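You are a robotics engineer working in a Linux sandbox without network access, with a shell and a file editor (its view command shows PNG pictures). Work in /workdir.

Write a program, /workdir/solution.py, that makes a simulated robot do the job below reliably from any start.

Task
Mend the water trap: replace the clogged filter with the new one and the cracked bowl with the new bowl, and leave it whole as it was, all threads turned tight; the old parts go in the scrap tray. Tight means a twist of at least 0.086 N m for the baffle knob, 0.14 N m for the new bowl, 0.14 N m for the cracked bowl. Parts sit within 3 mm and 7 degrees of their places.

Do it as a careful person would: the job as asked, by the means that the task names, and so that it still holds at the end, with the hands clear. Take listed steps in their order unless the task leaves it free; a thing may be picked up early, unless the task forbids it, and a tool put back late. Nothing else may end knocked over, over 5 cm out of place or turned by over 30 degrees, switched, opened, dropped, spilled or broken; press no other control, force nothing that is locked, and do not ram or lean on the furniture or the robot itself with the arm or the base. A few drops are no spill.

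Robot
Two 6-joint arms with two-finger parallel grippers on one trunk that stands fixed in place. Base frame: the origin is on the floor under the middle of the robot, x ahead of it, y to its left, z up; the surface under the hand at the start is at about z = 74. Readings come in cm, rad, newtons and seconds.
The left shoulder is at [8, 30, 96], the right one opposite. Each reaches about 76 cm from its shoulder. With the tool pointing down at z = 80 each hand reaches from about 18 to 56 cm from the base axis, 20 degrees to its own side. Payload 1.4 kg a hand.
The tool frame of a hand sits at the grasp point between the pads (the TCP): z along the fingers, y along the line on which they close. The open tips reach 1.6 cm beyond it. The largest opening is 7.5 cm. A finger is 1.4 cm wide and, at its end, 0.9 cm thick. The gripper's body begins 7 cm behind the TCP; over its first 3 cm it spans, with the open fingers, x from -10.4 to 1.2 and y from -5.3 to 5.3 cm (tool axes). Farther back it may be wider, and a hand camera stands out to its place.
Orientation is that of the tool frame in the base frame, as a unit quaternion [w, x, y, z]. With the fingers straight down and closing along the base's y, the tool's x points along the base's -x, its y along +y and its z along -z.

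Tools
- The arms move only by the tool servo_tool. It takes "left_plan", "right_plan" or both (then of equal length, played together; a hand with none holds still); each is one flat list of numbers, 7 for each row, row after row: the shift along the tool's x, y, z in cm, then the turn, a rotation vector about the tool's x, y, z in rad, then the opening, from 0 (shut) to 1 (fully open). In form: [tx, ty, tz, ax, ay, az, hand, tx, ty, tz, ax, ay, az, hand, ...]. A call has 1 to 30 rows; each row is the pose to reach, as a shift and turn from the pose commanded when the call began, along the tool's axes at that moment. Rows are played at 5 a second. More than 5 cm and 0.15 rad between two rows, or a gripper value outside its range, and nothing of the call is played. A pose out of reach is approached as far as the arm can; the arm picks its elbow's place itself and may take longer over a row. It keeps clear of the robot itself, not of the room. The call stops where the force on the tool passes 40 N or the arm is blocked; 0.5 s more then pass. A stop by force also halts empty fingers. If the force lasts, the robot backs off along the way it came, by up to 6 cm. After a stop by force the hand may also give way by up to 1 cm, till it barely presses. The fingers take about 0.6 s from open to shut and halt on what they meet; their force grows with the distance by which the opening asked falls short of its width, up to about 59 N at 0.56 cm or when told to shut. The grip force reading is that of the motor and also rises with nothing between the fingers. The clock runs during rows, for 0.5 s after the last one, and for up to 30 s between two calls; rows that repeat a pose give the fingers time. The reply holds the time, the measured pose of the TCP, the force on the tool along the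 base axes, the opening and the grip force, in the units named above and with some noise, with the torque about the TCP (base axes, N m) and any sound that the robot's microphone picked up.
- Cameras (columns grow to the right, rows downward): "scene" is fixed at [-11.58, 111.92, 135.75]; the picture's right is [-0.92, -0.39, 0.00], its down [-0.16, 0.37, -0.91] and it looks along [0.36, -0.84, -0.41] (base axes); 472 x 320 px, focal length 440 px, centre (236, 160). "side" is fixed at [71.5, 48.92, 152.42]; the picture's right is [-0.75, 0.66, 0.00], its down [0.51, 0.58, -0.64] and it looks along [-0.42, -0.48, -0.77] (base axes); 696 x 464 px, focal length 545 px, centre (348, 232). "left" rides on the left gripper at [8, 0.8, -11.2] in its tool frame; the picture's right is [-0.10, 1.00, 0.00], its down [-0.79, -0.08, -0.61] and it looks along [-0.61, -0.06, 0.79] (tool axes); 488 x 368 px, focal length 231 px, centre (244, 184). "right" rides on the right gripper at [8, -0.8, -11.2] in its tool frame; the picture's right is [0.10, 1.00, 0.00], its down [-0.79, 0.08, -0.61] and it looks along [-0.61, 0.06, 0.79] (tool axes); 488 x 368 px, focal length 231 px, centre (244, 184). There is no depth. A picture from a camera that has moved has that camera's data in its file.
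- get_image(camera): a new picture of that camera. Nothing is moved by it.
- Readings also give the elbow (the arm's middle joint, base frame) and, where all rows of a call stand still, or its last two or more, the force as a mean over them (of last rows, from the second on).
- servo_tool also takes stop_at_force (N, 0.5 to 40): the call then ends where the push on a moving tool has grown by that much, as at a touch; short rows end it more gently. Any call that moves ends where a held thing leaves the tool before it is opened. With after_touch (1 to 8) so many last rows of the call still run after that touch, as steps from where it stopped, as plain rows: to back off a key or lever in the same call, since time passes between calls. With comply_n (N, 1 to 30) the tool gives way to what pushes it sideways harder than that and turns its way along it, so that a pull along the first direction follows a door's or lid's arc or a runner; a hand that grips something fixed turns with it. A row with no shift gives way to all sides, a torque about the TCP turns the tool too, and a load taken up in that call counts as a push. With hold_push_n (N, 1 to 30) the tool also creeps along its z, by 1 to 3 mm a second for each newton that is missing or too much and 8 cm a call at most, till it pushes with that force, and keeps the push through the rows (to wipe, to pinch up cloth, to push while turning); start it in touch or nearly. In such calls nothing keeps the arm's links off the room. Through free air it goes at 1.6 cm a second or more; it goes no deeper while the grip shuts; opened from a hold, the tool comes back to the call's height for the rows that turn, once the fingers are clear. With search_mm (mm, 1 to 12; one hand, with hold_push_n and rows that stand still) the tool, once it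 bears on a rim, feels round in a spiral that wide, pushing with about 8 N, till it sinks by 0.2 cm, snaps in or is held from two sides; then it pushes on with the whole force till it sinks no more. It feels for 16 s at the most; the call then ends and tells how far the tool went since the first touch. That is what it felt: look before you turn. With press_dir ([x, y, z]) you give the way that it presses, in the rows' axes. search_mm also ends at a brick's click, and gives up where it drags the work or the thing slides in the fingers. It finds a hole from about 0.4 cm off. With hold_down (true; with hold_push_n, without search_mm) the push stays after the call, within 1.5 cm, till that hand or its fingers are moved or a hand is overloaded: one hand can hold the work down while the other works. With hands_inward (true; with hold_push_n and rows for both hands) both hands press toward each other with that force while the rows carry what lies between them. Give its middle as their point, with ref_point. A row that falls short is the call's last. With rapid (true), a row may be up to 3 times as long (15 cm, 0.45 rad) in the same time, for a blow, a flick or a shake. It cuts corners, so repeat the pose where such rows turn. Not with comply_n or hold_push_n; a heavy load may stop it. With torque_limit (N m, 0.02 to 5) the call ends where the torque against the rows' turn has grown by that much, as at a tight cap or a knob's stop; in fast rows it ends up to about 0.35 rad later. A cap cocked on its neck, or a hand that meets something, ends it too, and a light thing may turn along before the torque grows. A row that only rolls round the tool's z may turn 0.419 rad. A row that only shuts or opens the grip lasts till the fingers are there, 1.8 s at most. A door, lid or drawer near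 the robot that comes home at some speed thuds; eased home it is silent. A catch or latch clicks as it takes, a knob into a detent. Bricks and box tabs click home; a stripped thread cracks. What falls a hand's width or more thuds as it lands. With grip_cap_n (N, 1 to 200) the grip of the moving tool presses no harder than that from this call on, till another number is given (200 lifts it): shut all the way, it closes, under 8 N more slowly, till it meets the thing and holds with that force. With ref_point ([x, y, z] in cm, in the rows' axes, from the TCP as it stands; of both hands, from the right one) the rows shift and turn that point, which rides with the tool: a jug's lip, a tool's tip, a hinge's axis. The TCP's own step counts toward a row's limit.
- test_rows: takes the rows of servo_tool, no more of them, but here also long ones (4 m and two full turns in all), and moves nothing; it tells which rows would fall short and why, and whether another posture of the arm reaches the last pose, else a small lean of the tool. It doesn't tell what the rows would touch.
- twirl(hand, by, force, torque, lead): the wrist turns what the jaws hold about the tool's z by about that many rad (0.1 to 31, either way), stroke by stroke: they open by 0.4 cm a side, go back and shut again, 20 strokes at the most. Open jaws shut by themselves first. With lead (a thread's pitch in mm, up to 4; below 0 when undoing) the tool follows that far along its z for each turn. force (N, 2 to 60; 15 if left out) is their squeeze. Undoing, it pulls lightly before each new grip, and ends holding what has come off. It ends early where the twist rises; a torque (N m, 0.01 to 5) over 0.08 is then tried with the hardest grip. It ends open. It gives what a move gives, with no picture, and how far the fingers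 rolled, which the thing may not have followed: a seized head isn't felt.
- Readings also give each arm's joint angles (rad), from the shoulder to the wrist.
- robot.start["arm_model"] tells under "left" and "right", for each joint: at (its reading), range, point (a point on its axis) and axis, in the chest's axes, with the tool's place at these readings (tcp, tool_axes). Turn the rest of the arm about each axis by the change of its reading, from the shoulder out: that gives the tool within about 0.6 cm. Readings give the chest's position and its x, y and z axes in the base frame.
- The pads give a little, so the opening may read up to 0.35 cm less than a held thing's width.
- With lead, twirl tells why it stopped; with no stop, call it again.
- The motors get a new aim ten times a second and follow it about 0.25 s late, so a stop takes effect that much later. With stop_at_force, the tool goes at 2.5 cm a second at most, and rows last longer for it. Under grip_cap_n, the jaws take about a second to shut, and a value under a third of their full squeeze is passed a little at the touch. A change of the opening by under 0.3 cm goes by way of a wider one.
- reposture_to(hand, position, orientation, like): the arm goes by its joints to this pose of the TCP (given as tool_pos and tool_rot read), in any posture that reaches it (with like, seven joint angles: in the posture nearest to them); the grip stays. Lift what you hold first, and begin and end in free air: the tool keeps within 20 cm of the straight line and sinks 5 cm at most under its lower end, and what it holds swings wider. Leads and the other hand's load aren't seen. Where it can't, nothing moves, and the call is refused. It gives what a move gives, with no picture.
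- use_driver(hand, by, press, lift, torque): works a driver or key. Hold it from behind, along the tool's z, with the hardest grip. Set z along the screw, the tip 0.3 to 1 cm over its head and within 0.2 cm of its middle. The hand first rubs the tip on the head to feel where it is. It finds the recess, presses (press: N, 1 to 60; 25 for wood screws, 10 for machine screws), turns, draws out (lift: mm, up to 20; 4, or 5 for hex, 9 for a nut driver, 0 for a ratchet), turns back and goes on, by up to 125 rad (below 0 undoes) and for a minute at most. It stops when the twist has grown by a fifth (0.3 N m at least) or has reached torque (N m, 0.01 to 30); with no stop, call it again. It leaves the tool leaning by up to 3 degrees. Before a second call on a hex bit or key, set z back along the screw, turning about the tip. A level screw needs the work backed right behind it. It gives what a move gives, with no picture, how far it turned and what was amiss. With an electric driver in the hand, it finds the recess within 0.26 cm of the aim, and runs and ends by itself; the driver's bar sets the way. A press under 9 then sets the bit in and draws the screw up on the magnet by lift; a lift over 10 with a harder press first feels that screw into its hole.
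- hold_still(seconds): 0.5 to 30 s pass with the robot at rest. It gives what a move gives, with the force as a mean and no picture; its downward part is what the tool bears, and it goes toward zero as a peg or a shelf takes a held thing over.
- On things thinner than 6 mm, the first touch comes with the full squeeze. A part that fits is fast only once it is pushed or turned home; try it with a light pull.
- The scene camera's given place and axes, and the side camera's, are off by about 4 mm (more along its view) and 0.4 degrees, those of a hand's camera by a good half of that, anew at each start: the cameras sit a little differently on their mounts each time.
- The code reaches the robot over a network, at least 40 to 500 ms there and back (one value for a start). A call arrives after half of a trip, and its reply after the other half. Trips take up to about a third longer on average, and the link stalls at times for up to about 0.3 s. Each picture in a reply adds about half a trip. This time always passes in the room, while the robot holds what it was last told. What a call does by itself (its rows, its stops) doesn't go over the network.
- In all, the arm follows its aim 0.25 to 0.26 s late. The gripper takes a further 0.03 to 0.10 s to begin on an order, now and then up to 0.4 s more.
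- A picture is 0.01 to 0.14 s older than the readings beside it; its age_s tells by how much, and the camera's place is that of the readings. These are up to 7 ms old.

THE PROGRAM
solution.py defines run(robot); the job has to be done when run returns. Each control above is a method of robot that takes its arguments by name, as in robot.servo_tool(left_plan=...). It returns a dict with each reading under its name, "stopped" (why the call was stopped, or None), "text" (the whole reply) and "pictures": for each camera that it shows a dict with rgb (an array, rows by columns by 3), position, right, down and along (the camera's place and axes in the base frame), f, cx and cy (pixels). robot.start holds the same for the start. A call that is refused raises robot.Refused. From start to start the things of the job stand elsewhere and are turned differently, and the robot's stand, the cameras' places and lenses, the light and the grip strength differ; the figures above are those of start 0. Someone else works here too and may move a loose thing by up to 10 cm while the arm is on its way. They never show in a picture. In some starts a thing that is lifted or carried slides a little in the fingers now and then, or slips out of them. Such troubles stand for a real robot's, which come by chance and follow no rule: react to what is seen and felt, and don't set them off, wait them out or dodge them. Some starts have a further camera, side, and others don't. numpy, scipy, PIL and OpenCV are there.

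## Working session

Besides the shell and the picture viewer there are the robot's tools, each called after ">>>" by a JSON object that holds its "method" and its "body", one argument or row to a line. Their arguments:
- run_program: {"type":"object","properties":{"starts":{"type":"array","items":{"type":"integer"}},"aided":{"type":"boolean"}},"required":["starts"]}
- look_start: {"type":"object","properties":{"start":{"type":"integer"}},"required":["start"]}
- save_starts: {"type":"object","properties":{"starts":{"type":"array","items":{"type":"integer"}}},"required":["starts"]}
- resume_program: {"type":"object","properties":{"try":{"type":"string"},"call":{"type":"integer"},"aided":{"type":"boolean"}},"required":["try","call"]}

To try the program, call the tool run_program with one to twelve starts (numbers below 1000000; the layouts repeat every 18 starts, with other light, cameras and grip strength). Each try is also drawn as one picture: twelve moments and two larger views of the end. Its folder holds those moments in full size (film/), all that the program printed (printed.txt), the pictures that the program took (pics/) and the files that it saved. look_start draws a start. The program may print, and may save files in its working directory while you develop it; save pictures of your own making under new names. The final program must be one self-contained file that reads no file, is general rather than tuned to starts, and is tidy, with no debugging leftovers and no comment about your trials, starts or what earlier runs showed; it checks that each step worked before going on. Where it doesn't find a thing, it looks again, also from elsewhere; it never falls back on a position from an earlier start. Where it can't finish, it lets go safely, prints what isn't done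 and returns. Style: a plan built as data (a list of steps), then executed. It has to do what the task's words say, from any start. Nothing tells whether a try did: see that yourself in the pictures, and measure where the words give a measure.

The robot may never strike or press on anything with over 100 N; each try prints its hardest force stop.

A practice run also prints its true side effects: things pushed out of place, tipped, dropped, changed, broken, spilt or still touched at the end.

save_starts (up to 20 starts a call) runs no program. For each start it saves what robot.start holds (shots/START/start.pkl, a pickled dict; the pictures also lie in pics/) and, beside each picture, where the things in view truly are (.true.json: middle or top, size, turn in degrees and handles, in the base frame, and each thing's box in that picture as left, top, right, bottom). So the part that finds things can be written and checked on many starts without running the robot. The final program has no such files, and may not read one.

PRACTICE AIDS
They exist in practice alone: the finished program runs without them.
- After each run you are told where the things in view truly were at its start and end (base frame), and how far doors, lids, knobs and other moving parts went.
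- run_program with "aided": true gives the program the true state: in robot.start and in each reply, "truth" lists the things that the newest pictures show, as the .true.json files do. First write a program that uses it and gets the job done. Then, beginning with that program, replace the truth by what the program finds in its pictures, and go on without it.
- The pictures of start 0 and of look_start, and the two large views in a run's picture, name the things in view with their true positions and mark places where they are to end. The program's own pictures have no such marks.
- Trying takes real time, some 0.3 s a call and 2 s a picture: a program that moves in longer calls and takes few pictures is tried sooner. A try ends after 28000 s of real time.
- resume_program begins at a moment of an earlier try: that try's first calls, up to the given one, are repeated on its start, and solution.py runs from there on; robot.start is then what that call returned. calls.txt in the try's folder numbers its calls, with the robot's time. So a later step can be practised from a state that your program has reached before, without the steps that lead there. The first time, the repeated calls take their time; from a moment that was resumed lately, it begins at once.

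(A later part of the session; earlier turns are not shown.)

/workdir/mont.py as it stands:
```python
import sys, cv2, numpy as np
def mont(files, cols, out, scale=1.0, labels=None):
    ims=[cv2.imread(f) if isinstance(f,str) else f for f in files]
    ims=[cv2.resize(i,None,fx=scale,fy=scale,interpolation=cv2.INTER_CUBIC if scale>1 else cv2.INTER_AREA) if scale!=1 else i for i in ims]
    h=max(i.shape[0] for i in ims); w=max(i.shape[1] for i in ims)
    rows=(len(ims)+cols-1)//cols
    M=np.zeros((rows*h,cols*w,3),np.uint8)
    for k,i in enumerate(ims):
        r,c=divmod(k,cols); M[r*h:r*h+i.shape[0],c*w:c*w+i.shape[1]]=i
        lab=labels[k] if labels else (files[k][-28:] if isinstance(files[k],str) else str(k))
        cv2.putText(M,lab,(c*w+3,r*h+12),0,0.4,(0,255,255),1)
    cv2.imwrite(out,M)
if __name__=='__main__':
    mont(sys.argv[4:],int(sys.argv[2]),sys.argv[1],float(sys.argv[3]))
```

View /workdir/view/scene.png

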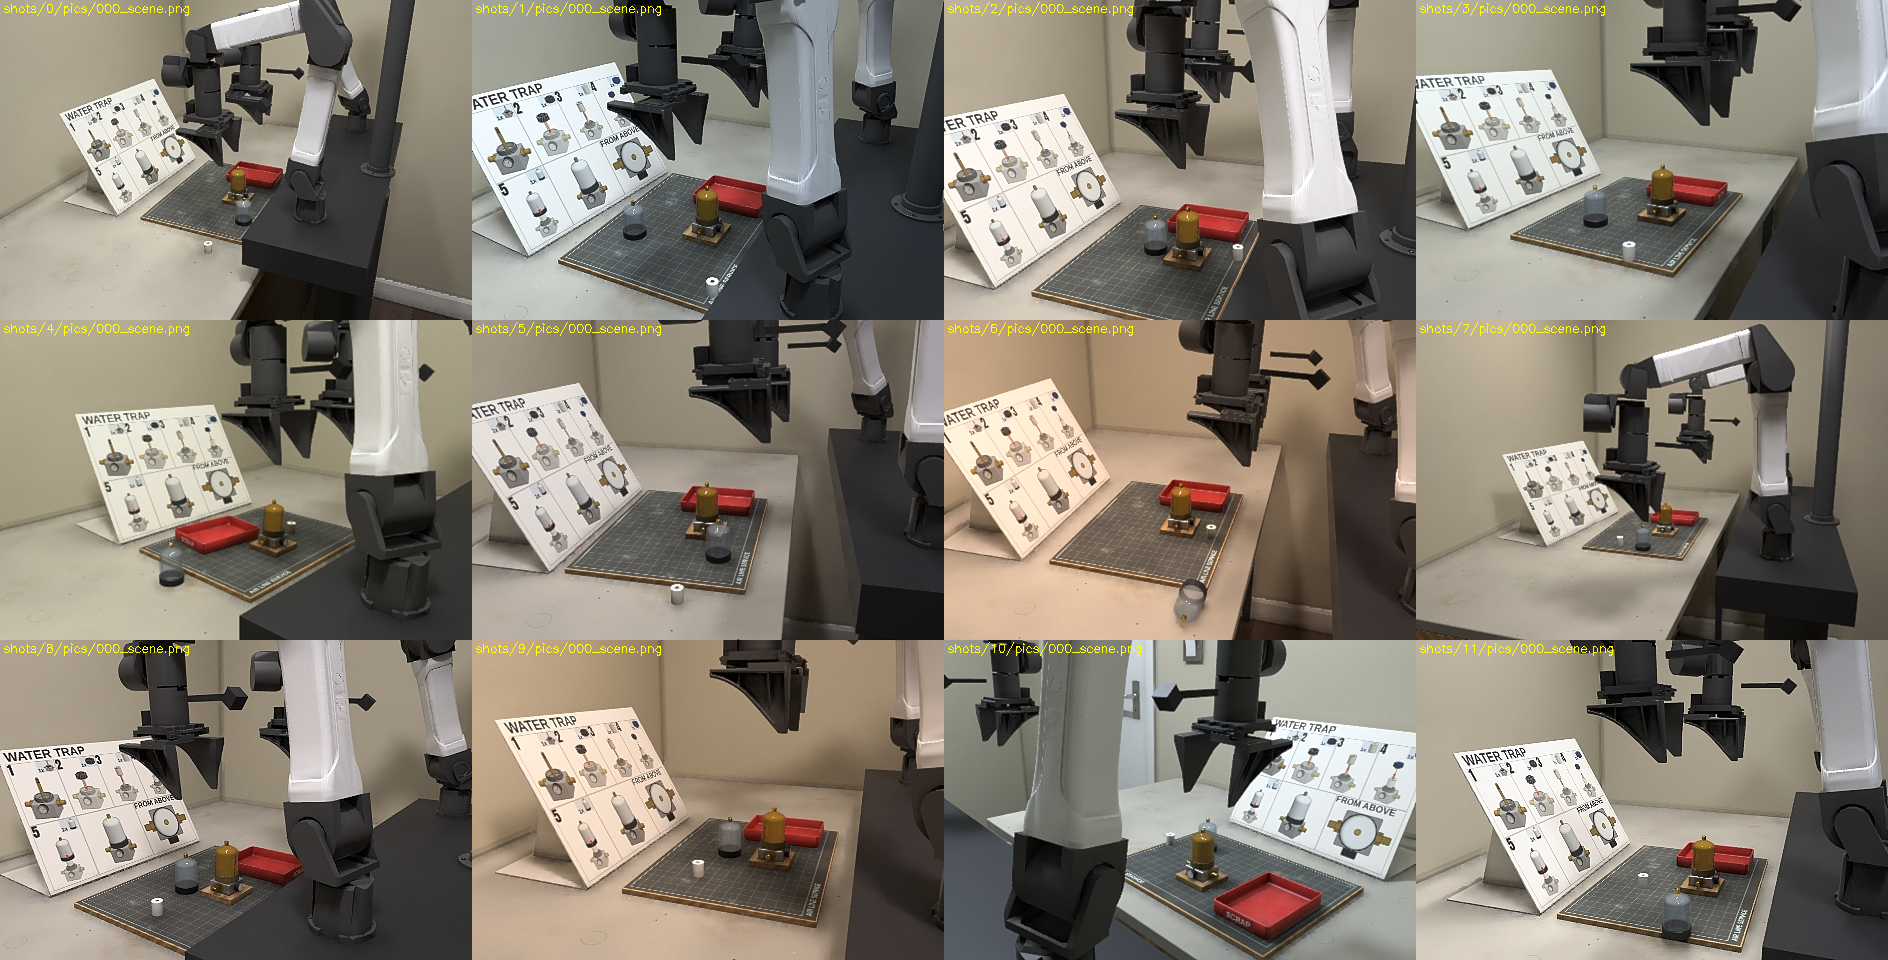

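View /workdir/view/right.png

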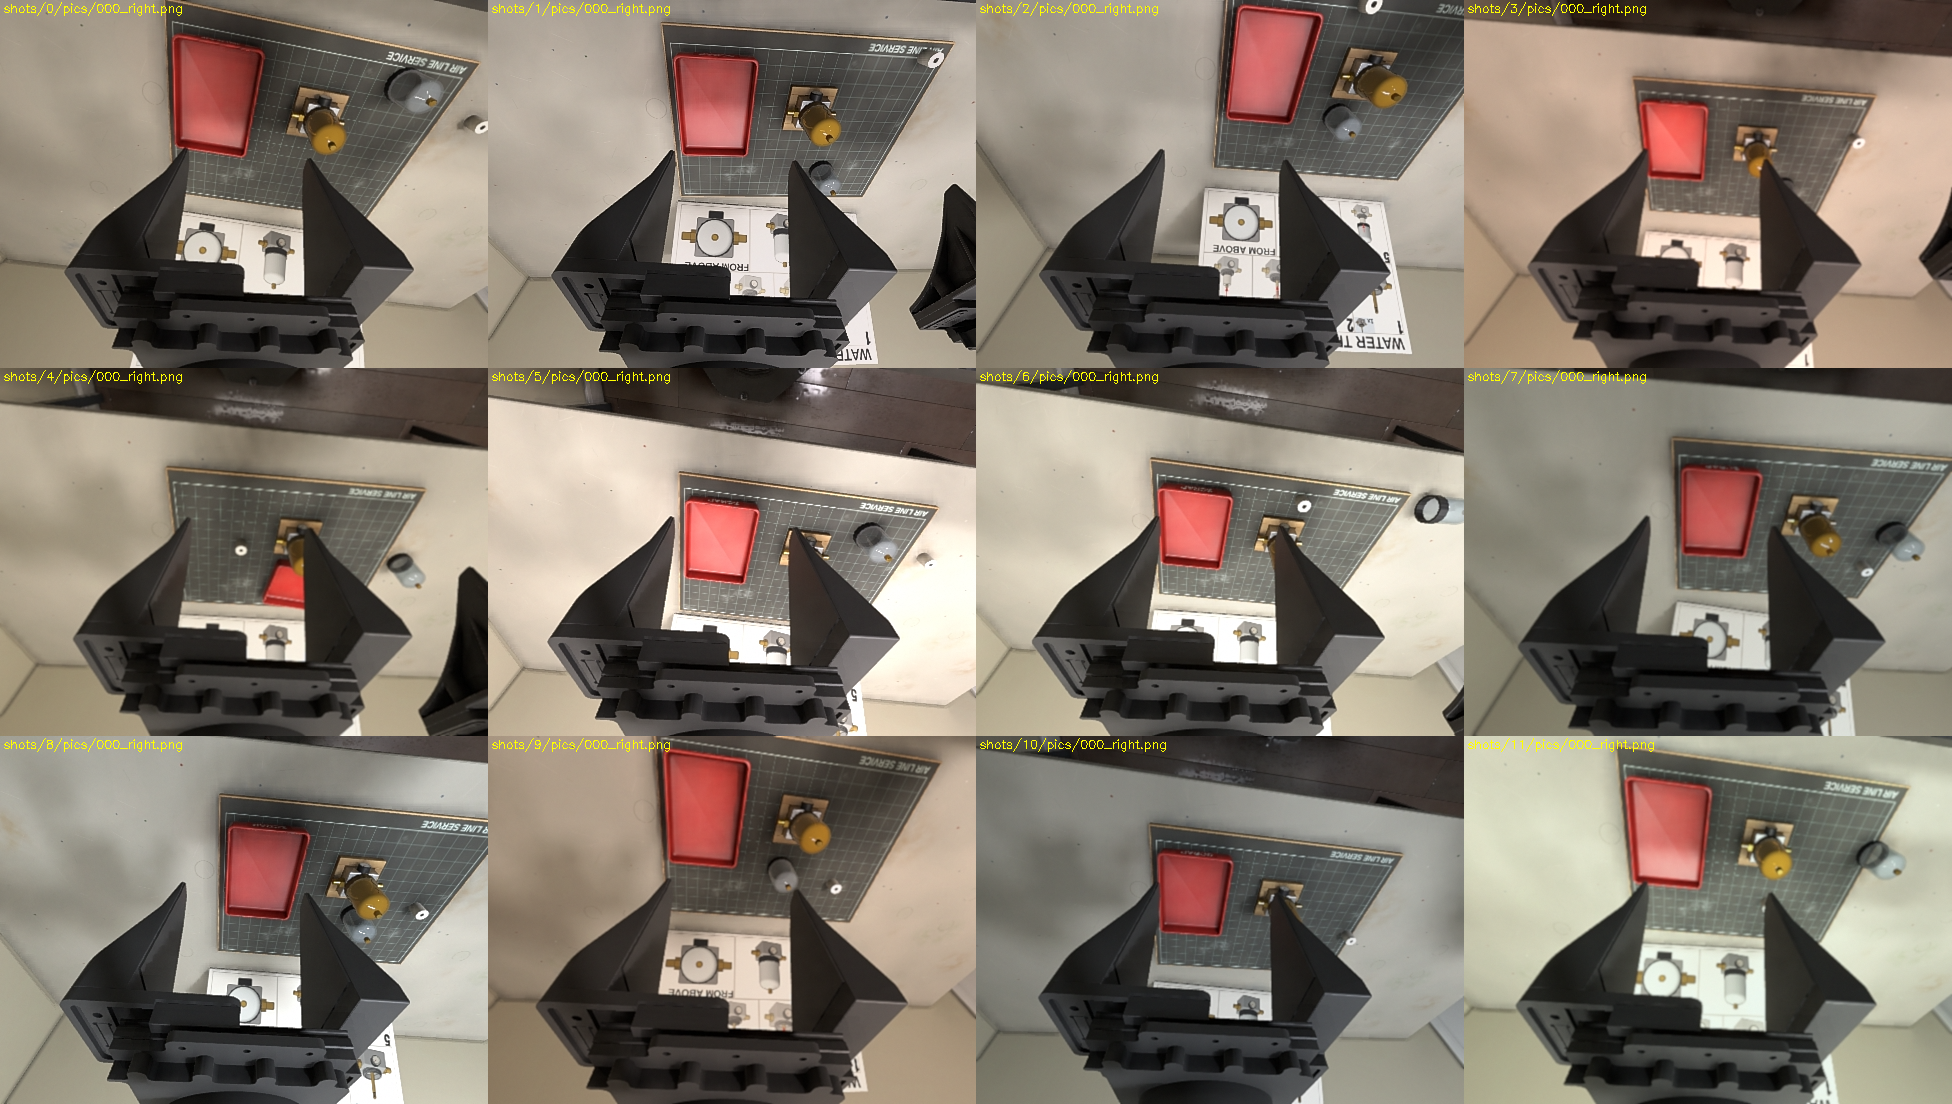

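View /workdir/view/side.png

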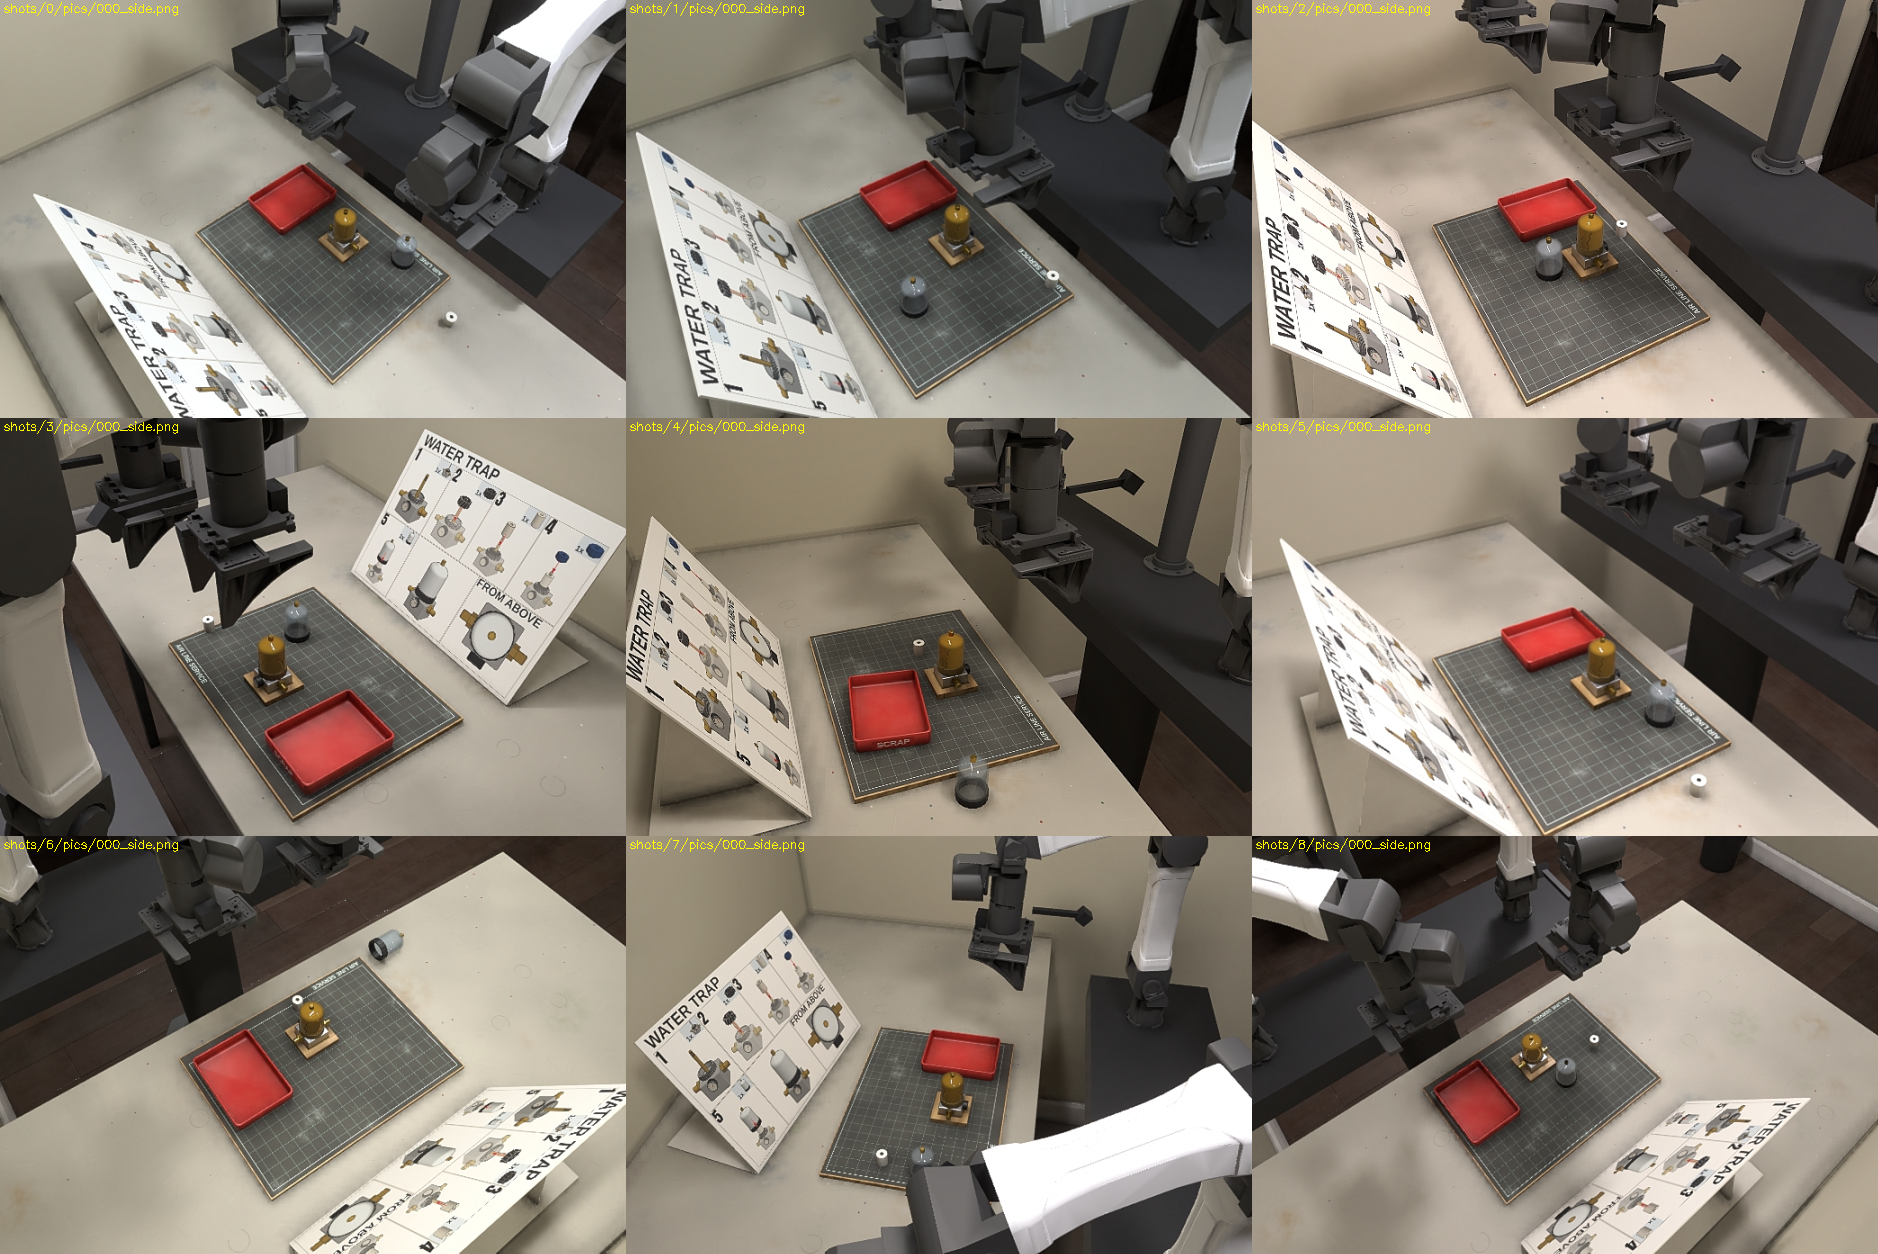

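```bash
cd /workdir; python3 -c "
import cv2
a=cv2.imread('shots/3/pics/000_side.png')[0:330,380:696]
b=cv2.imread('shots/3/pics/000_side.png')[190:330,210:380]
c=cv2.imread('shots/2/pics/000_right.png')[0:160,320:470]
a=cv2.resize(a,None,fx=3.4,fy=3.4,interpolation=cv2.INTER_CUBIC)
cv2.imwrite('view/a.png',a)
from mont import mont
mont([b,c],2,'view/b.png',5)
"
```

```text
(no output)
```

View /workdir/view/a.png

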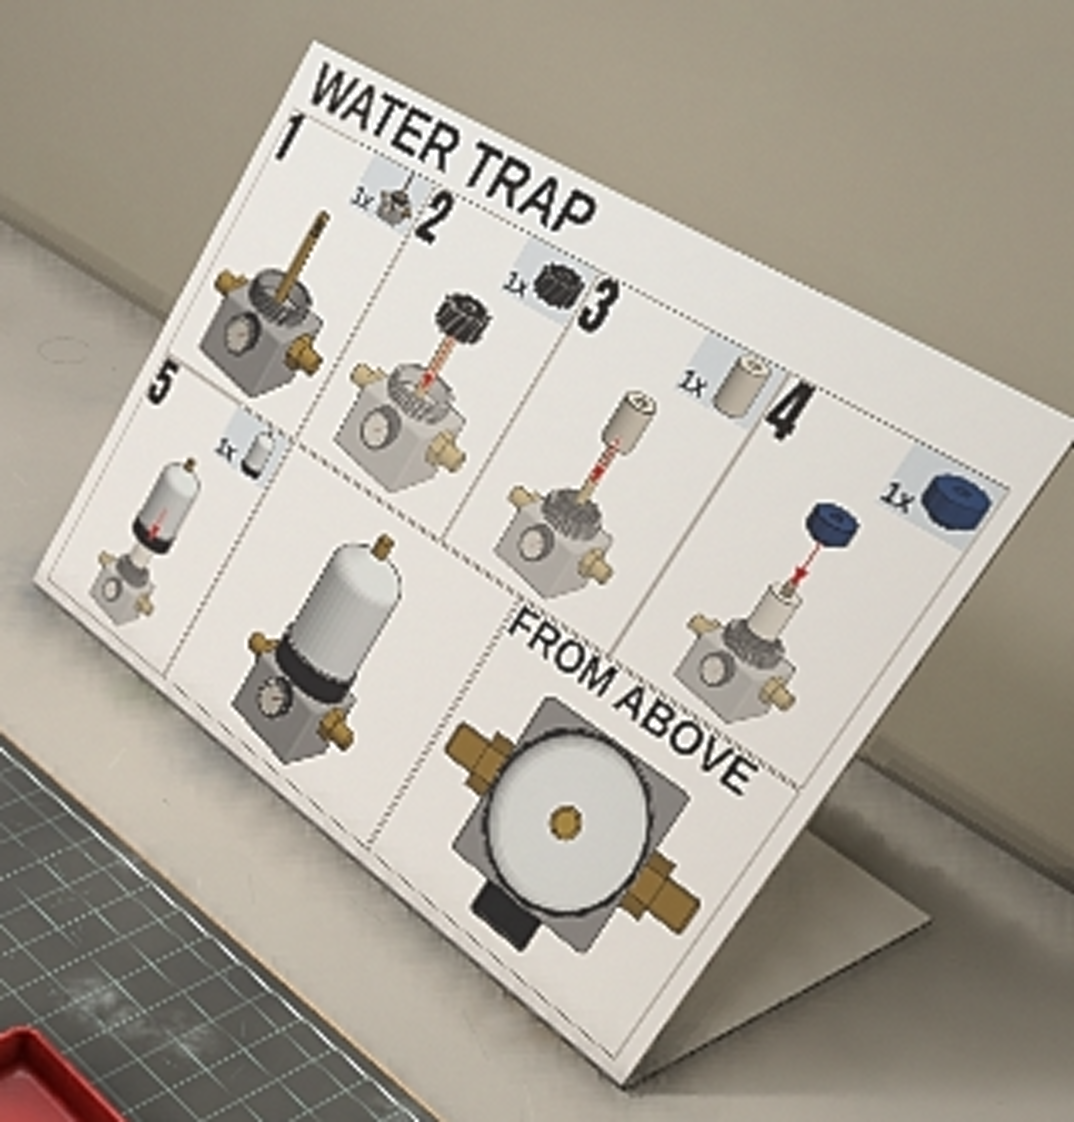

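View /workdir/view/b.png

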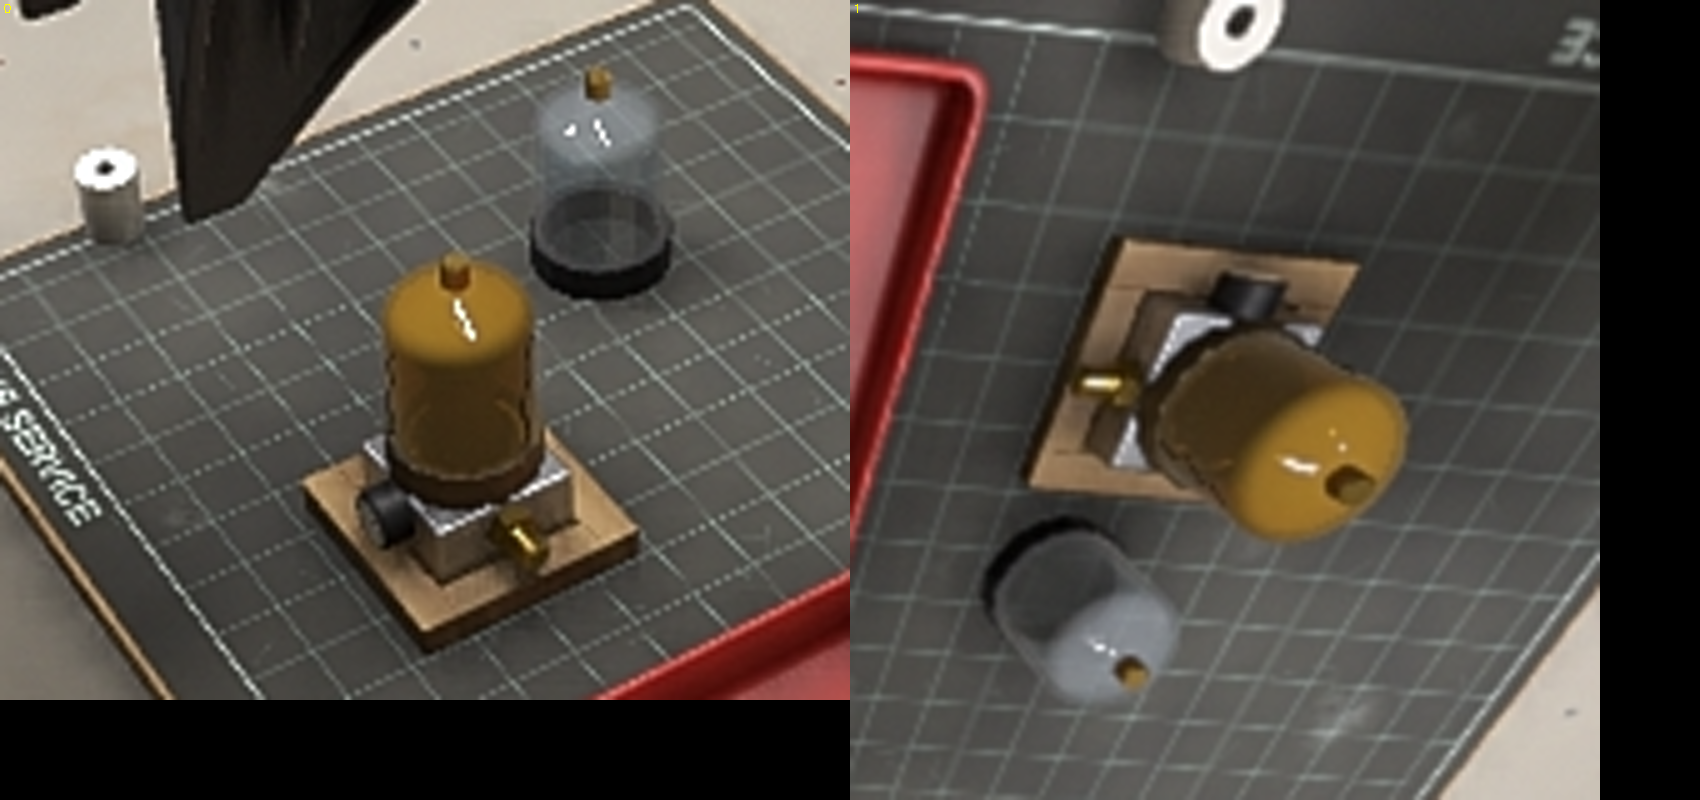

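>>> {"method": "save_starts", "body": {
  "starts": [18,19,20,21,22,23,24,25,26,27,28,29,30,31,32,33,34,35]
}}

```text
shots/18: start.pkl, pics/000_scene.true.json, pics/000_right.true.json, pics/000_left.true.json, pics/000_side.true.json
shots/19: start.pkl, pics/000_scene.true.json, pics/000_right.true.json, pics/000_left.true.json, pics/000_side.true.json
shots/20: start.pkl, pics/000_scene.true.json, pics/000_right.true.json, pics/000_left.true.json, pics/000_side.true.json
shots/21: start.pkl, pics/000_scene.true.json, pics/000_right.true.json, pics/000_left.true.json, pics/000_side.true.json
shots/22: start.pkl, pics/000_scene.true.json, pics/000_right.true.json, pics/000_left.true.json, pics/000_side.true.json
shots/23: start.pkl, pics/000_scene.true.json, pics/000_right.true.json, pics/000_left.true.json, pics/000_side.true.json
shots/24: start.pkl, pics/000_scene.true.json, pics/000_right.true.json, pics/000_left.true.json, pics/000_side.true.json
shots/25: start.pkl, pics/000_scene.true.json, pics/000_right.true.json, pics/000_left.true.json, pics/000_side.true.json
shots/26: start.pkl, pics/000_scene.true.json, pics/000_right.true.json, pics/000_left.true.json, pics/000_side.true.json
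shots/27: start.pkl, pics/000_scene.true.json, pics/000_right.true.json, pics/000_left.true.json, pics/000_side.true.json
shots/28: start.pkl, pics/000_scene.true.json, pics/000_right.true.json, pics/000_left.true.json, pics/000_side.true.json
shots/29: start.pkl, pics/000_scene.true.json, pics/000_right.true.json, pics/000_left.true.json, pics/000_side.true.json
shots/30: start.pkl, pics/000_scene.true.json, pics/000_right.true.json, pics/000_left.true.json, pics/000_side.true.json
shots/31: start.pkl, pics/000_scene.true.json, pics/000_right.true.json, pics/000_left.true.json, pics/000_side.true.json
shots/32: start.pkl, pics/000_scene.true.json, pics/000_right.true.json, pics/000_left.true.json, pics/000_side.true.json
shots/33: start.pkl, pics/000_scene.true.json, pics/000_right.true.json, pics/000_left.true.json, pics/000_side.true.json
shots/34: start.pkl, pics/000_scene.true.json, pics/000_right.true.json, pics/000_left.true.json, pics/000_side.true.json
shots/35: start.pkl, pics/000_scene.true.json, pics/000_right.true.json, pics/000_left.true.json, pics/000_side.true.json
```

```bash
cd /workdir; cat > tr.py <<'E'
import json,os,pickle
def truth(s):
    seen={}
    for c in ['scene','side','left','right']:
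        f=f'shots/{s}/pics/000_{c}.true.json'
        if not os.path.exists(f): continue
        for t in json.load(open(f))['things']:
            if 'centre' in t: seen[t['name']]=t
    return seen
def start(s): return pickle.load(open(f'shots/{s}/start.pkl','rb'))
E
python3 -c "
from tr import *
for s in range(18):
  for k in (s,s+18):
    t=truth(k); d=start(k)
    print(k,*[(n[:8],t[n]['centre'],t[n]['tilt']) for n in ['cracked bowl','new bowl','new filter','scrap tray'] if n in t], d['left_tool_pos'],d['right_tool_pos'],d['chest position'][2],[ (c,round(p['f'])) for c,p in d['pictures'].items()], d['pictures']['scene']['position'].round())
"
```

```text
0 ('cracked ', [30.5, 11.5, 81.6], 0) ('new bowl', [24.7, 21.6, 78.6], 0) ('new filt', [27.9, 35.4, 75.2], 0) ('scrap tr', [31.0, -3.0, 76.2], 0) [25.26, 29.96, 97.46] [27.02, 1.55, 97.71] 96.01 [('scene', 440), ('right', 231), ('left', 231), ('side', 545)] [-12. 112. 136.]
18 ('cracked ', [30.5, 11.5, 81.6], 0) ('new bowl', [24.7, 21.6, 78.6], 0) ('new filt', [27.9, 35.4, 75.2], 0) ('scrap tr', [31.0, -3.0, 76.2], 0) [25.19, 30.68, 97.46] [26.95, 0.64, 97.66] 96.01 [('scene', 432), ('right', 231), ('left', 231), ('side', 625)] [ -8.  81. 113.]
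1 ('cracked ', [30.5, 6.5, 81.6], 0) ('new bowl', [42.8, 12.6, 78.6], 0) ('new filt', [22.4, 21.4, 76.2], 0) ('scrap tr', [31.0, -8.0, 76.2], 0) [29.18, 16.39, 97.55] [25.89, -8.25, 99.61] 96.0 [('scene', 440), ('right', 231), ('left', 231), ('side', 581)] [ -1.  71. 121.]
19 ('cracked ', [30.5, 6.5, 81.6], 0) ('new bowl', [42.8, 12.6, 78.6], 0) ('new filt', [22.4, 21.4, 76.2], 0) ('scrap tr', [31.0, -8.0, 76.2], 0) [29.31, 15.85, 97.53] [26.93, -3.94, 97.54] 96.01 [('scene', 440), ('right', 231), ('left', 231), ('side', 637)] [ 14.  80. 105.]
2 ('cracked ', [30.5, -3.5, 81.6], 0) ('new bowl', [37.3, -4.5, 78.6], 0) ('new filt', [22.1, -6.9, 76.2], 0) ('scrap tr', [31.0, -18.0, 76.2], 0) [26.9, 5.08, 97.73] [30.62, -24.94, 102.6] 95.99 [('scene', 440), ('right', 231), ('left', 231), ('side', 595)] [  6.  65. 115.]
20 ('cracked ', [30.5, -3.5, 81.6], 0) ('new bowl', [37.3, -4.5, 78.6], 0) ('new filt', [22.1, -6.9, 76.2], 0) ('scrap tr', [31.0, -18.0, 76.2], 0) [27.03, 4.63, 97.7] [29.81, -25.87, 97.46] 96.0 [('scene', 440), ('right', 231), ('left', 231), ('side', 637)] [ 28.  69. 112.]
3 ('cracked ', [40.5, -8.5, 81.6], 0) ('new bowl', [50.0, -0.5, 78.6], 0) ('new filt', [38.0, 9.2, 76.2], 0) ('scrap tr', [41.0, -23.0, 76.2], 0) [26.33, 6.12, 97.88] [28.65, -16.96, 102.76] 96.0 [('scene', 440), ('right', 231), ('left', 231), ('side', 637)] [  9.  62. 105.]
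21 ('cracked ', [40.5, -8.5, 81.6], 0) ('new bowl', [50.0, -0.5, 78.6], 0) ('new filt', [38.0, 9.2, 76.2], 0) ('scrap tr', [41.0, -23.0, 76.2], 0) [28.91, 41.65, 99.52] [30.28, -25.15, 97.51] 96.01 [('scene', 440), ('right', 231), ('left', 231), ('side', 637)] [ 71.  83. 128.]
4 ('cracked ', [40.5, 6.5, 81.6], 0) ('new bowl', [45.6, 28.6, 77.6], 0) ('new filt', [42.9, -3.0, 76.2], 0) ('scrap tr', [52.2, 10.7, 76.2], 0) [28.98, 16.24, 97.58] [26.91, -3.94, 97.64] 96.0 [('scene', 440), ('right', 231), ('left', 231), ('side', 637)] [-10.  72. 110.]
22 ('cracked ', [40.5, 6.5, 81.6], 0) ('new bowl', [45.6, 28.6, 77.6], 0) ('new filt', [42.9, -3.0, 76.2], 0) ('scrap tr', [52.2, 10.7, 76.2], 0) [29.02, 16.25, 102.3] [27.0, -3.15, 97.64] 96.0 [('scene', 440), ('right', 231), ('left', 231), ('side', 637)] [-16. 107. 125.]
5 ('cracked ', [40.5, 11.5, 81.6], 0) ('new bowl', [36.4, 21.1, 78.6], 0) ('new filt', [40.0, 33.7, 75.2], 0) ('scrap tr', [41.0, -3.0, 76.2], 0) [28.74, 27.11, 99.66] [26.97, -1.02, 97.68] 96.01 [('scene', 440), ('right', 231), ('left', 231), ('side', 631)] [ 24.  88. 111.]
23 ('cracked ', [40.5, 11.5, 81.6], 0) ('new bowl', [36.4, 21.1, 78.6], 0) ('new filt', [40.0, 33.7, 75.2], 0) ('scrap tr', [41.0, -3.0, 76.2], 0) [34.47, 28.0, 97.64] [26.95, -3.14, 97.63] 95.99 [('scene', 440), ('right', 231), ('left', 231), ('side', 637)] [ 24.  89. 106.]
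6 ('cracked ', [45.5, 1.5, 81.6], 0) ('new bowl', [36.9, 26.2, 76.1], 92) ('new filt', [38.6, 3.2, 76.2], 0) ('scrap tr', [46.0, -13.0, 76.2], 0) [30.8, 12.78, 97.57] [31.63, -10.5, 97.59] 95.99 [('scene', 440), ('right', 231), ('left', 231), ('side', 593)] [ 23.  79. 120.]
24 ('cracked ', [45.5, 1.5, 81.6], 0) ('new bowl', [36.9, 26.2, 76.1], 92) ('new filt', [38.6, 3.2, 76.2], 0) ('scrap tr', [46.0, -13.0, 76.2], 0) [24.51, 11.61, 102.62] [25.4, -9.92, 101.57] 95.99 [('scene', 440), ('right', 231), ('left', 231), ('side', 637)] [ -8. 100. 136.]
7 ('cracked ', [40.5, -8.5, 81.6], 0) ('new bowl', [42.8, 6.7, 78.6], 0) ('new filt', [50.3, 5.5, 76.2], 0) ('scrap tr', [41.0, -23.0, 76.2], 0) [28.96, 41.98, 97.35] [30.6, -24.76, 97.5] 95.99 [('scene', 440), ('right', 231), ('left', 231), ('side', 637)] [  5. 119. 120.]
25 ('cracked ', [40.5, -8.5, 81.6], 0) ('new bowl', [42.8, 6.7, 78.6], 0) ('new filt', [50.3, 5.5, 76.2], 0) ('scrap tr', [41.0, -23.0, 76.2], 0) [28.8, 41.89, 97.39] [32.14, -22.81, 97.54] 96.0 [('scene', 440), ('right', 231), ('left', 231), ('side', 637)] [ 77.  83. 114.]
8 ('cracked ', [35.5, 11.5, 81.6], 0) ('new bowl', [42.8, 14.4, 78.6], 0) ('new filt', [40.2, 24.4, 76.2], 0) ('scrap tr', [36.0, -3.0, 76.2], 0) [32.38, 22.88, 97.48] [26.79, -5.94, 97.53] 96.0 [('scene', 440), ('right', 231), ('left', 231), ('side', 493)] [-10.  70. 109.]
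26 ('cracked ', [35.5, 11.5, 81.6], 0) ('new bowl', [42.8, 14.4, 78.6], 0) ('new filt', [40.2, 24.4, 76.2], 0) ('scrap tr', [36.0, -3.0, 76.2], 0) [35.12, 30.14, 97.57] [26.73, -5.23, 97.55] 96.01 [('scene', 440), ('right', 231), ('left', 231), ('side', 537)] [  9.  82. 113.]
9 ('cracked ', [30.5, -3.5, 81.6], 0) ('new bowl', [38.8, -4.4, 78.6], 0) ('new filt', [40.9, 6.5, 76.2], 0) ('scrap tr', [31.0, -18.0, 76.2], 0) [25.9, 8.66, 101.27] [29.17, -16.07, 102.11] 95.99 [('scene', 440), ('right', 231), ('left', 231), ('side', 554)] [ 16.  70. 106.]
27 ('cracked ', [30.5, -3.5, 81.6], 0) ('new bowl', [38.8, -4.4, 78.6], 0) ('new filt', [40.9, 6.5, 76.2], 0) ('scrap tr', [31.0, -18.0, 76.2], 0) [27.02, 4.15, 97.74] [31.64, -23.59, 97.53] 96.01 [('scene', 440), ('right', 231), ('left', 231), ('side', 498)] [ -1. 101. 114.]
10 ('cracked ', [45.5, -8.5, 81.6], 0) ('new bowl', [56.5, 0.7, 78.6], 0) ('new filt', [52.6, 8.3, 76.2], 0) ('scrap tr', [46.0, -23.0, 76.2], 0) [28.7, 42.19, 97.34] [33.01, -21.56, 97.54] 95.99 [('scene', 438), ('right', 231), ('left', 231), ('side', 637)] [ -7. -59. 113.]
28 ('cracked ', [45.5, -8.5, 81.6], 0) ('new bowl', [56.5, 0.7, 78.6], 0) ('new filt', [52.6, 8.3, 76.2], 0) ('scrap tr', [46.0, -23.0, 76.2], 0) [28.89, 42.19, 97.39] [33.73, -20.42, 97.54] 96.0 [('scene', 436), ('right', 231), ('left', 231), ('side', 637)] [ 87.  79. 124.]
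11 ('cracked ', [30.5, 6.5, 81.6], 0) ('new bowl', [30.2, 24.4, 78.6], 0) ('new filt', [41.1, 9.8, 76.2], 0) ('scrap tr', [31.0, -8.0, 76.2], 0) [31.65, 23.86, 102.45] [26.98, -3.59, 100.01] 96.0 [('scene', 440), ('right', 231), ('left', 231), ('side', 522)] [ 13.  83. 108.]
29 ('cracked ', [30.5, 6.5, 81.6], 0) ('new bowl', [30.2, 24.4, 78.6], 0) ('new filt', [41.1, 9.8, 76.2], 0) ('scrap tr', [31.0, -8.0, 76.2], 0) [32.1, 23.17, 97.49] [26.24, -7.32, 101.18] 96.0 [('scene', 440), ('right', 231), ('left', 231), ('side', 637)] [  7.  78. 119.]
12 ('cracked ', [35.5, -3.5, 81.6], 0) ('new bowl', [35.7, 12.7, 78.6], 0) ('new filt', [45.7, 6.8, 76.2], 0) ('scrap tr', [36.0, -18.0, 76.2], 0) [31.15, 12.29, 97.92] [28.58, -17.16, 99.69] 96.01 [('scene', 440), ('right', 231), ('left', 231), ('side', 637)] [ 23.  71. 111.]
30 ('cracked ', [35.5, -3.5, 81.6], 0) ('new bowl', [35.7, 12.7, 78.6], 0) ('new filt', [45.7, 6.8, 76.2], 0) ('scrap tr', [36.0, -18.0, 76.2], 0) [31.07, 12.53, 97.89] [32.55, -22.19, 97.59] 96.01 [('scene', 440), ('right', 231), ('left', 231), ('side', 637)] [  3.  62. 121.]
13 ('cracked ', [35.5, 6.5, 81.6], 0) ('new bowl', [26.9, 29.5, 77.6], 0) ('new filt', [28.2, 8.3, 76.2], 0) ('scrap tr', [36.0, -8.0, 76.2], 0) [31.87, 23.68, 97.43] [26.18, -7.33, 101.58] 96.0 [('scene', 440), ('right', 231), ('left', 231), ('side', 550)] [ 54.  82. 124.]
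31 ('cracked ', [35.5, 6.5, 81.6], 0) ('new bowl', [26.8, 29.5, 77.6], 0) ('new filt', [28.2, 8.3, 76.2], 0) ('scrap tr', [36.0, -8.0, 76.2], 0) [34.12, 20.25, 97.52] [31.68, -10.17, 97.63] 96.01 [('scene', 437), ('right', 231), ('left', 231), ('side', 558)] [ -9.  72. 120.]
14 ('cracked ', [30.5, 6.5, 81.6], 0) ('new bowl', [28.7, 23.0, 78.6], 0) ('new filt', [21.6, 27.6, 75.2], 0) ('scrap tr', [31.0, -8.0, 76.2], 0) [31.52, 24.25, 97.47] [26.83, -2.12, 97.59] 95.99 [('scene', 440), ('right', 231), ('left', 231), ('side', 585)] [ 66. 113. 125.]
32 ('cracked ', [30.5, 6.5, 81.6], 0) ('new bowl', [28.7, 23.0, 78.6], 0) ('new filt', [21.6, 27.6, 75.2], 0) ('scrap tr', [31.0, -8.0, 76.2], 0) [27.06, 20.08, 103.08] [26.67, -2.35, 97.58] 96.0 [('scene', 440), ('right', 231), ('left', 231), ('side', 549)] [ 49.  83. 116.]
15 ('cracked ', [30.5, -8.5, 81.6], 0) ('new bowl', [34.8, 9.7, 78.6], 0) ('new filt', [39.9, -7.2, 76.2], 0) ('scrap tr', [31.0, -23.0, 76.2], 0) [27.19, 1.09, 97.79] [30.03, -25.59, 97.49] 95.99 [('scene', 440), ('right', 231), ('left', 231), ('side', 637)] [ 12.  95. 137.]
33 ('cracked ', [30.5, -8.5, 81.6], 0) ('new bowl', [34.8, 9.7, 78.6], 0) ('new filt', [39.9, -7.2, 76.2], 0) ('scrap tr', [31.0, -23.0, 76.2], 0) [27.26, 2.16, 97.81] [32.09, -23.03, 102.34] 96.03 [('scene', 440), ('right', 231), ('left', 231), ('side', 637)] [ 22.  68. 113.]
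16 ('cracked ', [35.5, 6.5, 81.6], 0) ('new bowl', [26.4, 5.6, 78.6], 0) ('new filt', [22.9, 14.7, 75.2], 0) ('scrap tr', [36.0, -8.0, 76.2], 0) [27.94, 18.6, 102.99] [31.44, -10.94, 97.56] 95.99 [('scene', 440), ('right', 231), ('left', 231), ('side', 637)] [ 12.  77. 108.]
34 ('cracked ', [35.5, 6.5, 81.6], 0) ('new bowl', [26.4, 5.6, 78.6], 0) ('new filt', [22.9, 14.7, 75.2], 0) ('scrap tr', [36.0, -8.0, 76.2], 0) [29.17, 16.41, 97.48] [26.17, -7.14, 97.54] 96.0 [('scene', 440), ('right', 231), ('left', 231), ('side', 582)] [ -2.  69. 113.]
17 ('cracked ', [40.5, -3.5, 81.6], 0) ('new bowl', [39.2, 14.2, 78.6], 0) ('new filt', [53.2, 1.2, 76.2], 0) ('scrap tr', [41.0, -18.0, 76.2], 0) [25.47, 9.19, 102.67] [30.99, -13.68, 98.08] 96.02 [('scene', 440), ('right', 231), ('left', 231), ('side', 637)] [ 14.  69. 113.]
35 ('cracked ', [40.5, -3.5, 81.6], 0) ('new bowl', [39.2, 14.2, 78.6], 0) ('new filt', [53.2, 1.2, 76.2], 0) ('scrap tr', [41.0, -18.0, 76.2], 0) [31.12, 12.13, 97.58] [29.83, -14.58, 101.06] 96.0 [('scene', 440), ('right', 231), ('left', 231), ('side', 637)] [ 13.  65. 122.]
```

```bash
cd /workdir; cat > solution.py <<'E'
import numpy as np, pickle, time, os
from scipy.spatial.transform import Rotation as Rot

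def quat(q): return Rot.from_quat([q[1],q[2],q[3],q[0]]).as_matrix()
DOWN=np.diag([-1.,1,-1])
def Rz(a): return Rot.from_rotvec([0,0,a]).as_matrix()

def run(robot):
    print(os.getcwd(), os.listdir('.'))
    print([k for k in dir(robot) if not k.startswith('_')])
    st=[robot.start]
    log=[]
    print(robot.start.get('truth'))
    def move(hand,p,R,g=1.0,**kw):
        r=st[0]
        p0=np.array(r[hand+'_tool_pos']); R0=quat(r[hand+'_tool_rot'])
        d=R0.T@(np.array(p)-p0); w=Rot.from_matrix(R0.T@R).as_rotvec()
        n=int(max(1,np.ceil(np.linalg.norm(d)/2.5),np.ceil(np.linalg.norm(w)/0.13)))
        rows=[]
        for i in range(1,n+1): rows+=list(d*i/n)+list(w*i/n)+[g]
        rows+=rows[-7:]
        t=time.time()
        r=robot.servo_tool(**{hand+'_plan':[float(x) for x in rows]},**kw)
        st[0]=r
        print('move',hand,np.round(p,2),'->',r[hand+'_tool_pos'],'ang err',np.degrees(Rot.from_matrix(R@quat(r[hand+'_tool_rot']).T).as_rotvec()).round(2),r['stopped'],list(r['pictures']),round(time.time()-t,2),r['t'],r[hand+'_ft_force'])
        return r
    def snap(c):
        t=time.time()
        r=robot.get_image(camera=c); log.append((c,r,st[0])); print('snap',c,round(time.time()-t,2),r.get('t'))
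        return r
    T={t['name']:t for t in robot.start['truth'] if 'centre' in t}
    c=np.array(T['cracked bowl']['centre'])
    h='left'
    r=move(h,[c[0],c[1]+8,97],DOWN); print(r['text']); print(r.keys())
    r=snap(h); print(r['text']); print(r.keys())
    for (dx,dy,z,yaw) in [(0,0,95,0),(0,0,90,0),(0,0,90,-0.6),(0,0,90,-1.2),(0,0,90,-1.8),(0,0,90,-2.4),(0,0,90,-1.2),(0,0,90,0),(0,0,90,0.6),(0,0,90,1.2),(10,0,90,0),(10,5,82,0),(10,5,88,0),(0,10,92,0),(5,-5,92,-0.6)]:
        for k in range(2): move(h,[c[0]+dx,c[1]+dy,z],Rz(yaw)@DOWN)
        snap(h)
    snap('side'); snap('scene')
    pickle.dump(log,open('log.pkl','wb'))
E
```

```text
(no output)
```

>>> {"method": "run_program", "body": {
  "starts": [0],
  "aided": true
}}

```text
start 0: the program ran to its end; ended at 40 s after 49 calls; force stops 0; side effects: none; picture: runs/003_start0/film.png
truly, at the start (base frame, cm): new filter middle [27.9, 35.4, 75.2], turned -115.0 degrees; new bowl middle [24.7, 21.6, 78.6], turned 123.0 degrees; cracked bowl middle [30.5, 11.5, 81.6], turned -90.0 degrees; scrap tray top [31.0, -3.0, 75.4], turned -90.0 degrees; scrap tray middle [31.0, -3.0, 76.2], turned -90.0 degrees; water trap head middle [30.0, 11.5, 78.7], turned -90.0 degrees; repair board middle [35.5, 10.0, 75.0], turned -90.0 degrees; trap leaflet middle [65.9, 9.9, 87.3], turned -91.0 degrees
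truly, at the end (base frame, cm): new filter middle [27.9, 35.4, 75.2], turned -115.0 degrees; new bowl middle [24.7, 21.6, 78.6], turned 123.0 degrees; cracked bowl middle [30.5, 11.5, 81.6], turned -90.0 degrees; scrap tray top [31.0, -3.0, 75.4], turned -90.0 degrees; water trap head middle [30.0, 11.5, 78.7], turned -90.0 degrees; repair board middle [35.5, 10.0, 75.0], turned -90.0 degrees; scrap tray middle [31.0, -3.0, 76.2], turned -90.0 degrees; trap leaflet middle [65.9, 9.9, 87.3], turned -91.0 degrees
1.19 15.5 [-3.4, 1.6, -0.9]
move left [30.5 11.5 90. ] -> [30.15, 16.06, 96.18] ang err [  -0.5    -0.35 -137.51] None [] 0.99 16.5 [-2.2, 2.3, -1.3]
snap left 1.05 None
move left [30.5 11.5 90. ] -> [30.17, 16.05, 96.19] ang err [ -0.17  -0.47 -68.75] None [] 0.73 17.8 [-3.2, 1.5, -1.2]
move left [30.5 11.5 90. ] -> [30.17, 16.04, 96.19] ang err [ -0.17  -0.47 -68.75] None [] 0.9 18.8 [-2.8, 1.5, -0.6]
snap left 0.97 None
move left [30.5 11.5 90. ] -> [30.2, 16.04, 96.19] ang err [ 0.23 -0.46  0.  ] None [] 0.65 20.2 [-2.9, 1.8, -1.8]
move left [30.5 11.5 90. ] -> [30.2, 16.03, 96.19] ang err [ 0.23 -0.46  0.  ] None [] 0.62 21.2 [-2.4, 1.2, -0.7]
snap left 1.01 None
move left [30.5 11.5 90. ] -> [30.22, 16.03, 96.19] ang err [ 0.33 -0.26 34.38] None [] 0.68 22.6 [-2.3, 1.1, -0.5]
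move left [30.5 11.5 90. ] -> [30.22, 16.02, 96.2] ang err [ 0.33 -0.26 34.38] None [] 0.63 23.6 [-2.9, 1.8, -1.0]
snap left 1.14 None
move left [30.5 11.5 90. ] -> [30.34, 15.81, 96.2] ang err [ 3.400e-01 -6.000e-02  6.658e+01] None [] 0.8 24.9 [-2.1, 1.0, -0.3]
move left [30.5 11.5 90. ] -> [30.36, 15.78, 96.2] ang err [ 3.400e-01 -6.000e-02  6.623e+01] None [] 0.6 25.9 [-2.6, 1.0, -1.0]
snap left 1.02 None
move left [40.5 11.5 90. ] -> [30.37, 15.78, 96.2] ang err [ 0.23 -0.11 -2.52] None [] 0.74 27.3 [-1.7, 1.1, 0.5]
move left [40.5 11.5 90. ] -> [30.37, 15.77, 96.2] ang err [ 0.23 -0.11 -2.52] None [] 0.62 28.3 [-2.3, 1.5, -1.5]
snap left 1.02 None
move left [40.5 16.5 82. ] -> [30.41, 15.75, 96.17] ang err [ 0.34 -0.11 -2.52] None [] 0.7 29.6 [-1.3, 0.6, 0.3]
move left [40.5 16.5 82. ] -> [30.41, 15.75, 96.17] ang err [ 0.23 -0.11 -2.52] None [] 0.82 30.6 [-1.7, 0.7, -0.3]
snap left 0.91 None
move left [40.5 16.5 88. ] -> [30.42, 15.74, 96.17] ang err [ 0.23 -0.11 -2.52] None [] 0.71 32.0 [-1.5, 0.2, -0.2]
move left [40.5 16.5 88. ] -> [30.42, 15.74, 96.17] ang err [ 0.23 -0.11 -2.52] None [] 0.64 33.0 [-2.2, 0.6, -0.1]
snap left 1.07 None
move left [30.5 21.5 92. ] -> [30.61, 21.16, 91.54] ang err [-0.34 -0.8  -1.26] None [] 0.94 35.0 [3.8, -3.0, 0.0]
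move left [30.5 21.5 92. ] -> [30.7, 21.37, 91.99] ang err [0.11 0.57 0.46] None [] 1.01 36.2 [3.8, -2.1, 1.5]
snap left 1.05 None
move left [35.5  6.5 92. ] -> [31.89, 17.39, 92.04] ang err [  0.77   1.33 -24.39] None [] 0.85 38.0 [-3.3, 2.2, -0.6]
move left [35.5  6.5 92. ] -> [31.88, 17.4, 92.04] ang err [  0.77   1.33 -24.28] None [] 0.62 39.0 [-3.5, 0.8, -1.4]
snap left 1.05 None
snap side 0.99 None
snap scene 0.6 None
```

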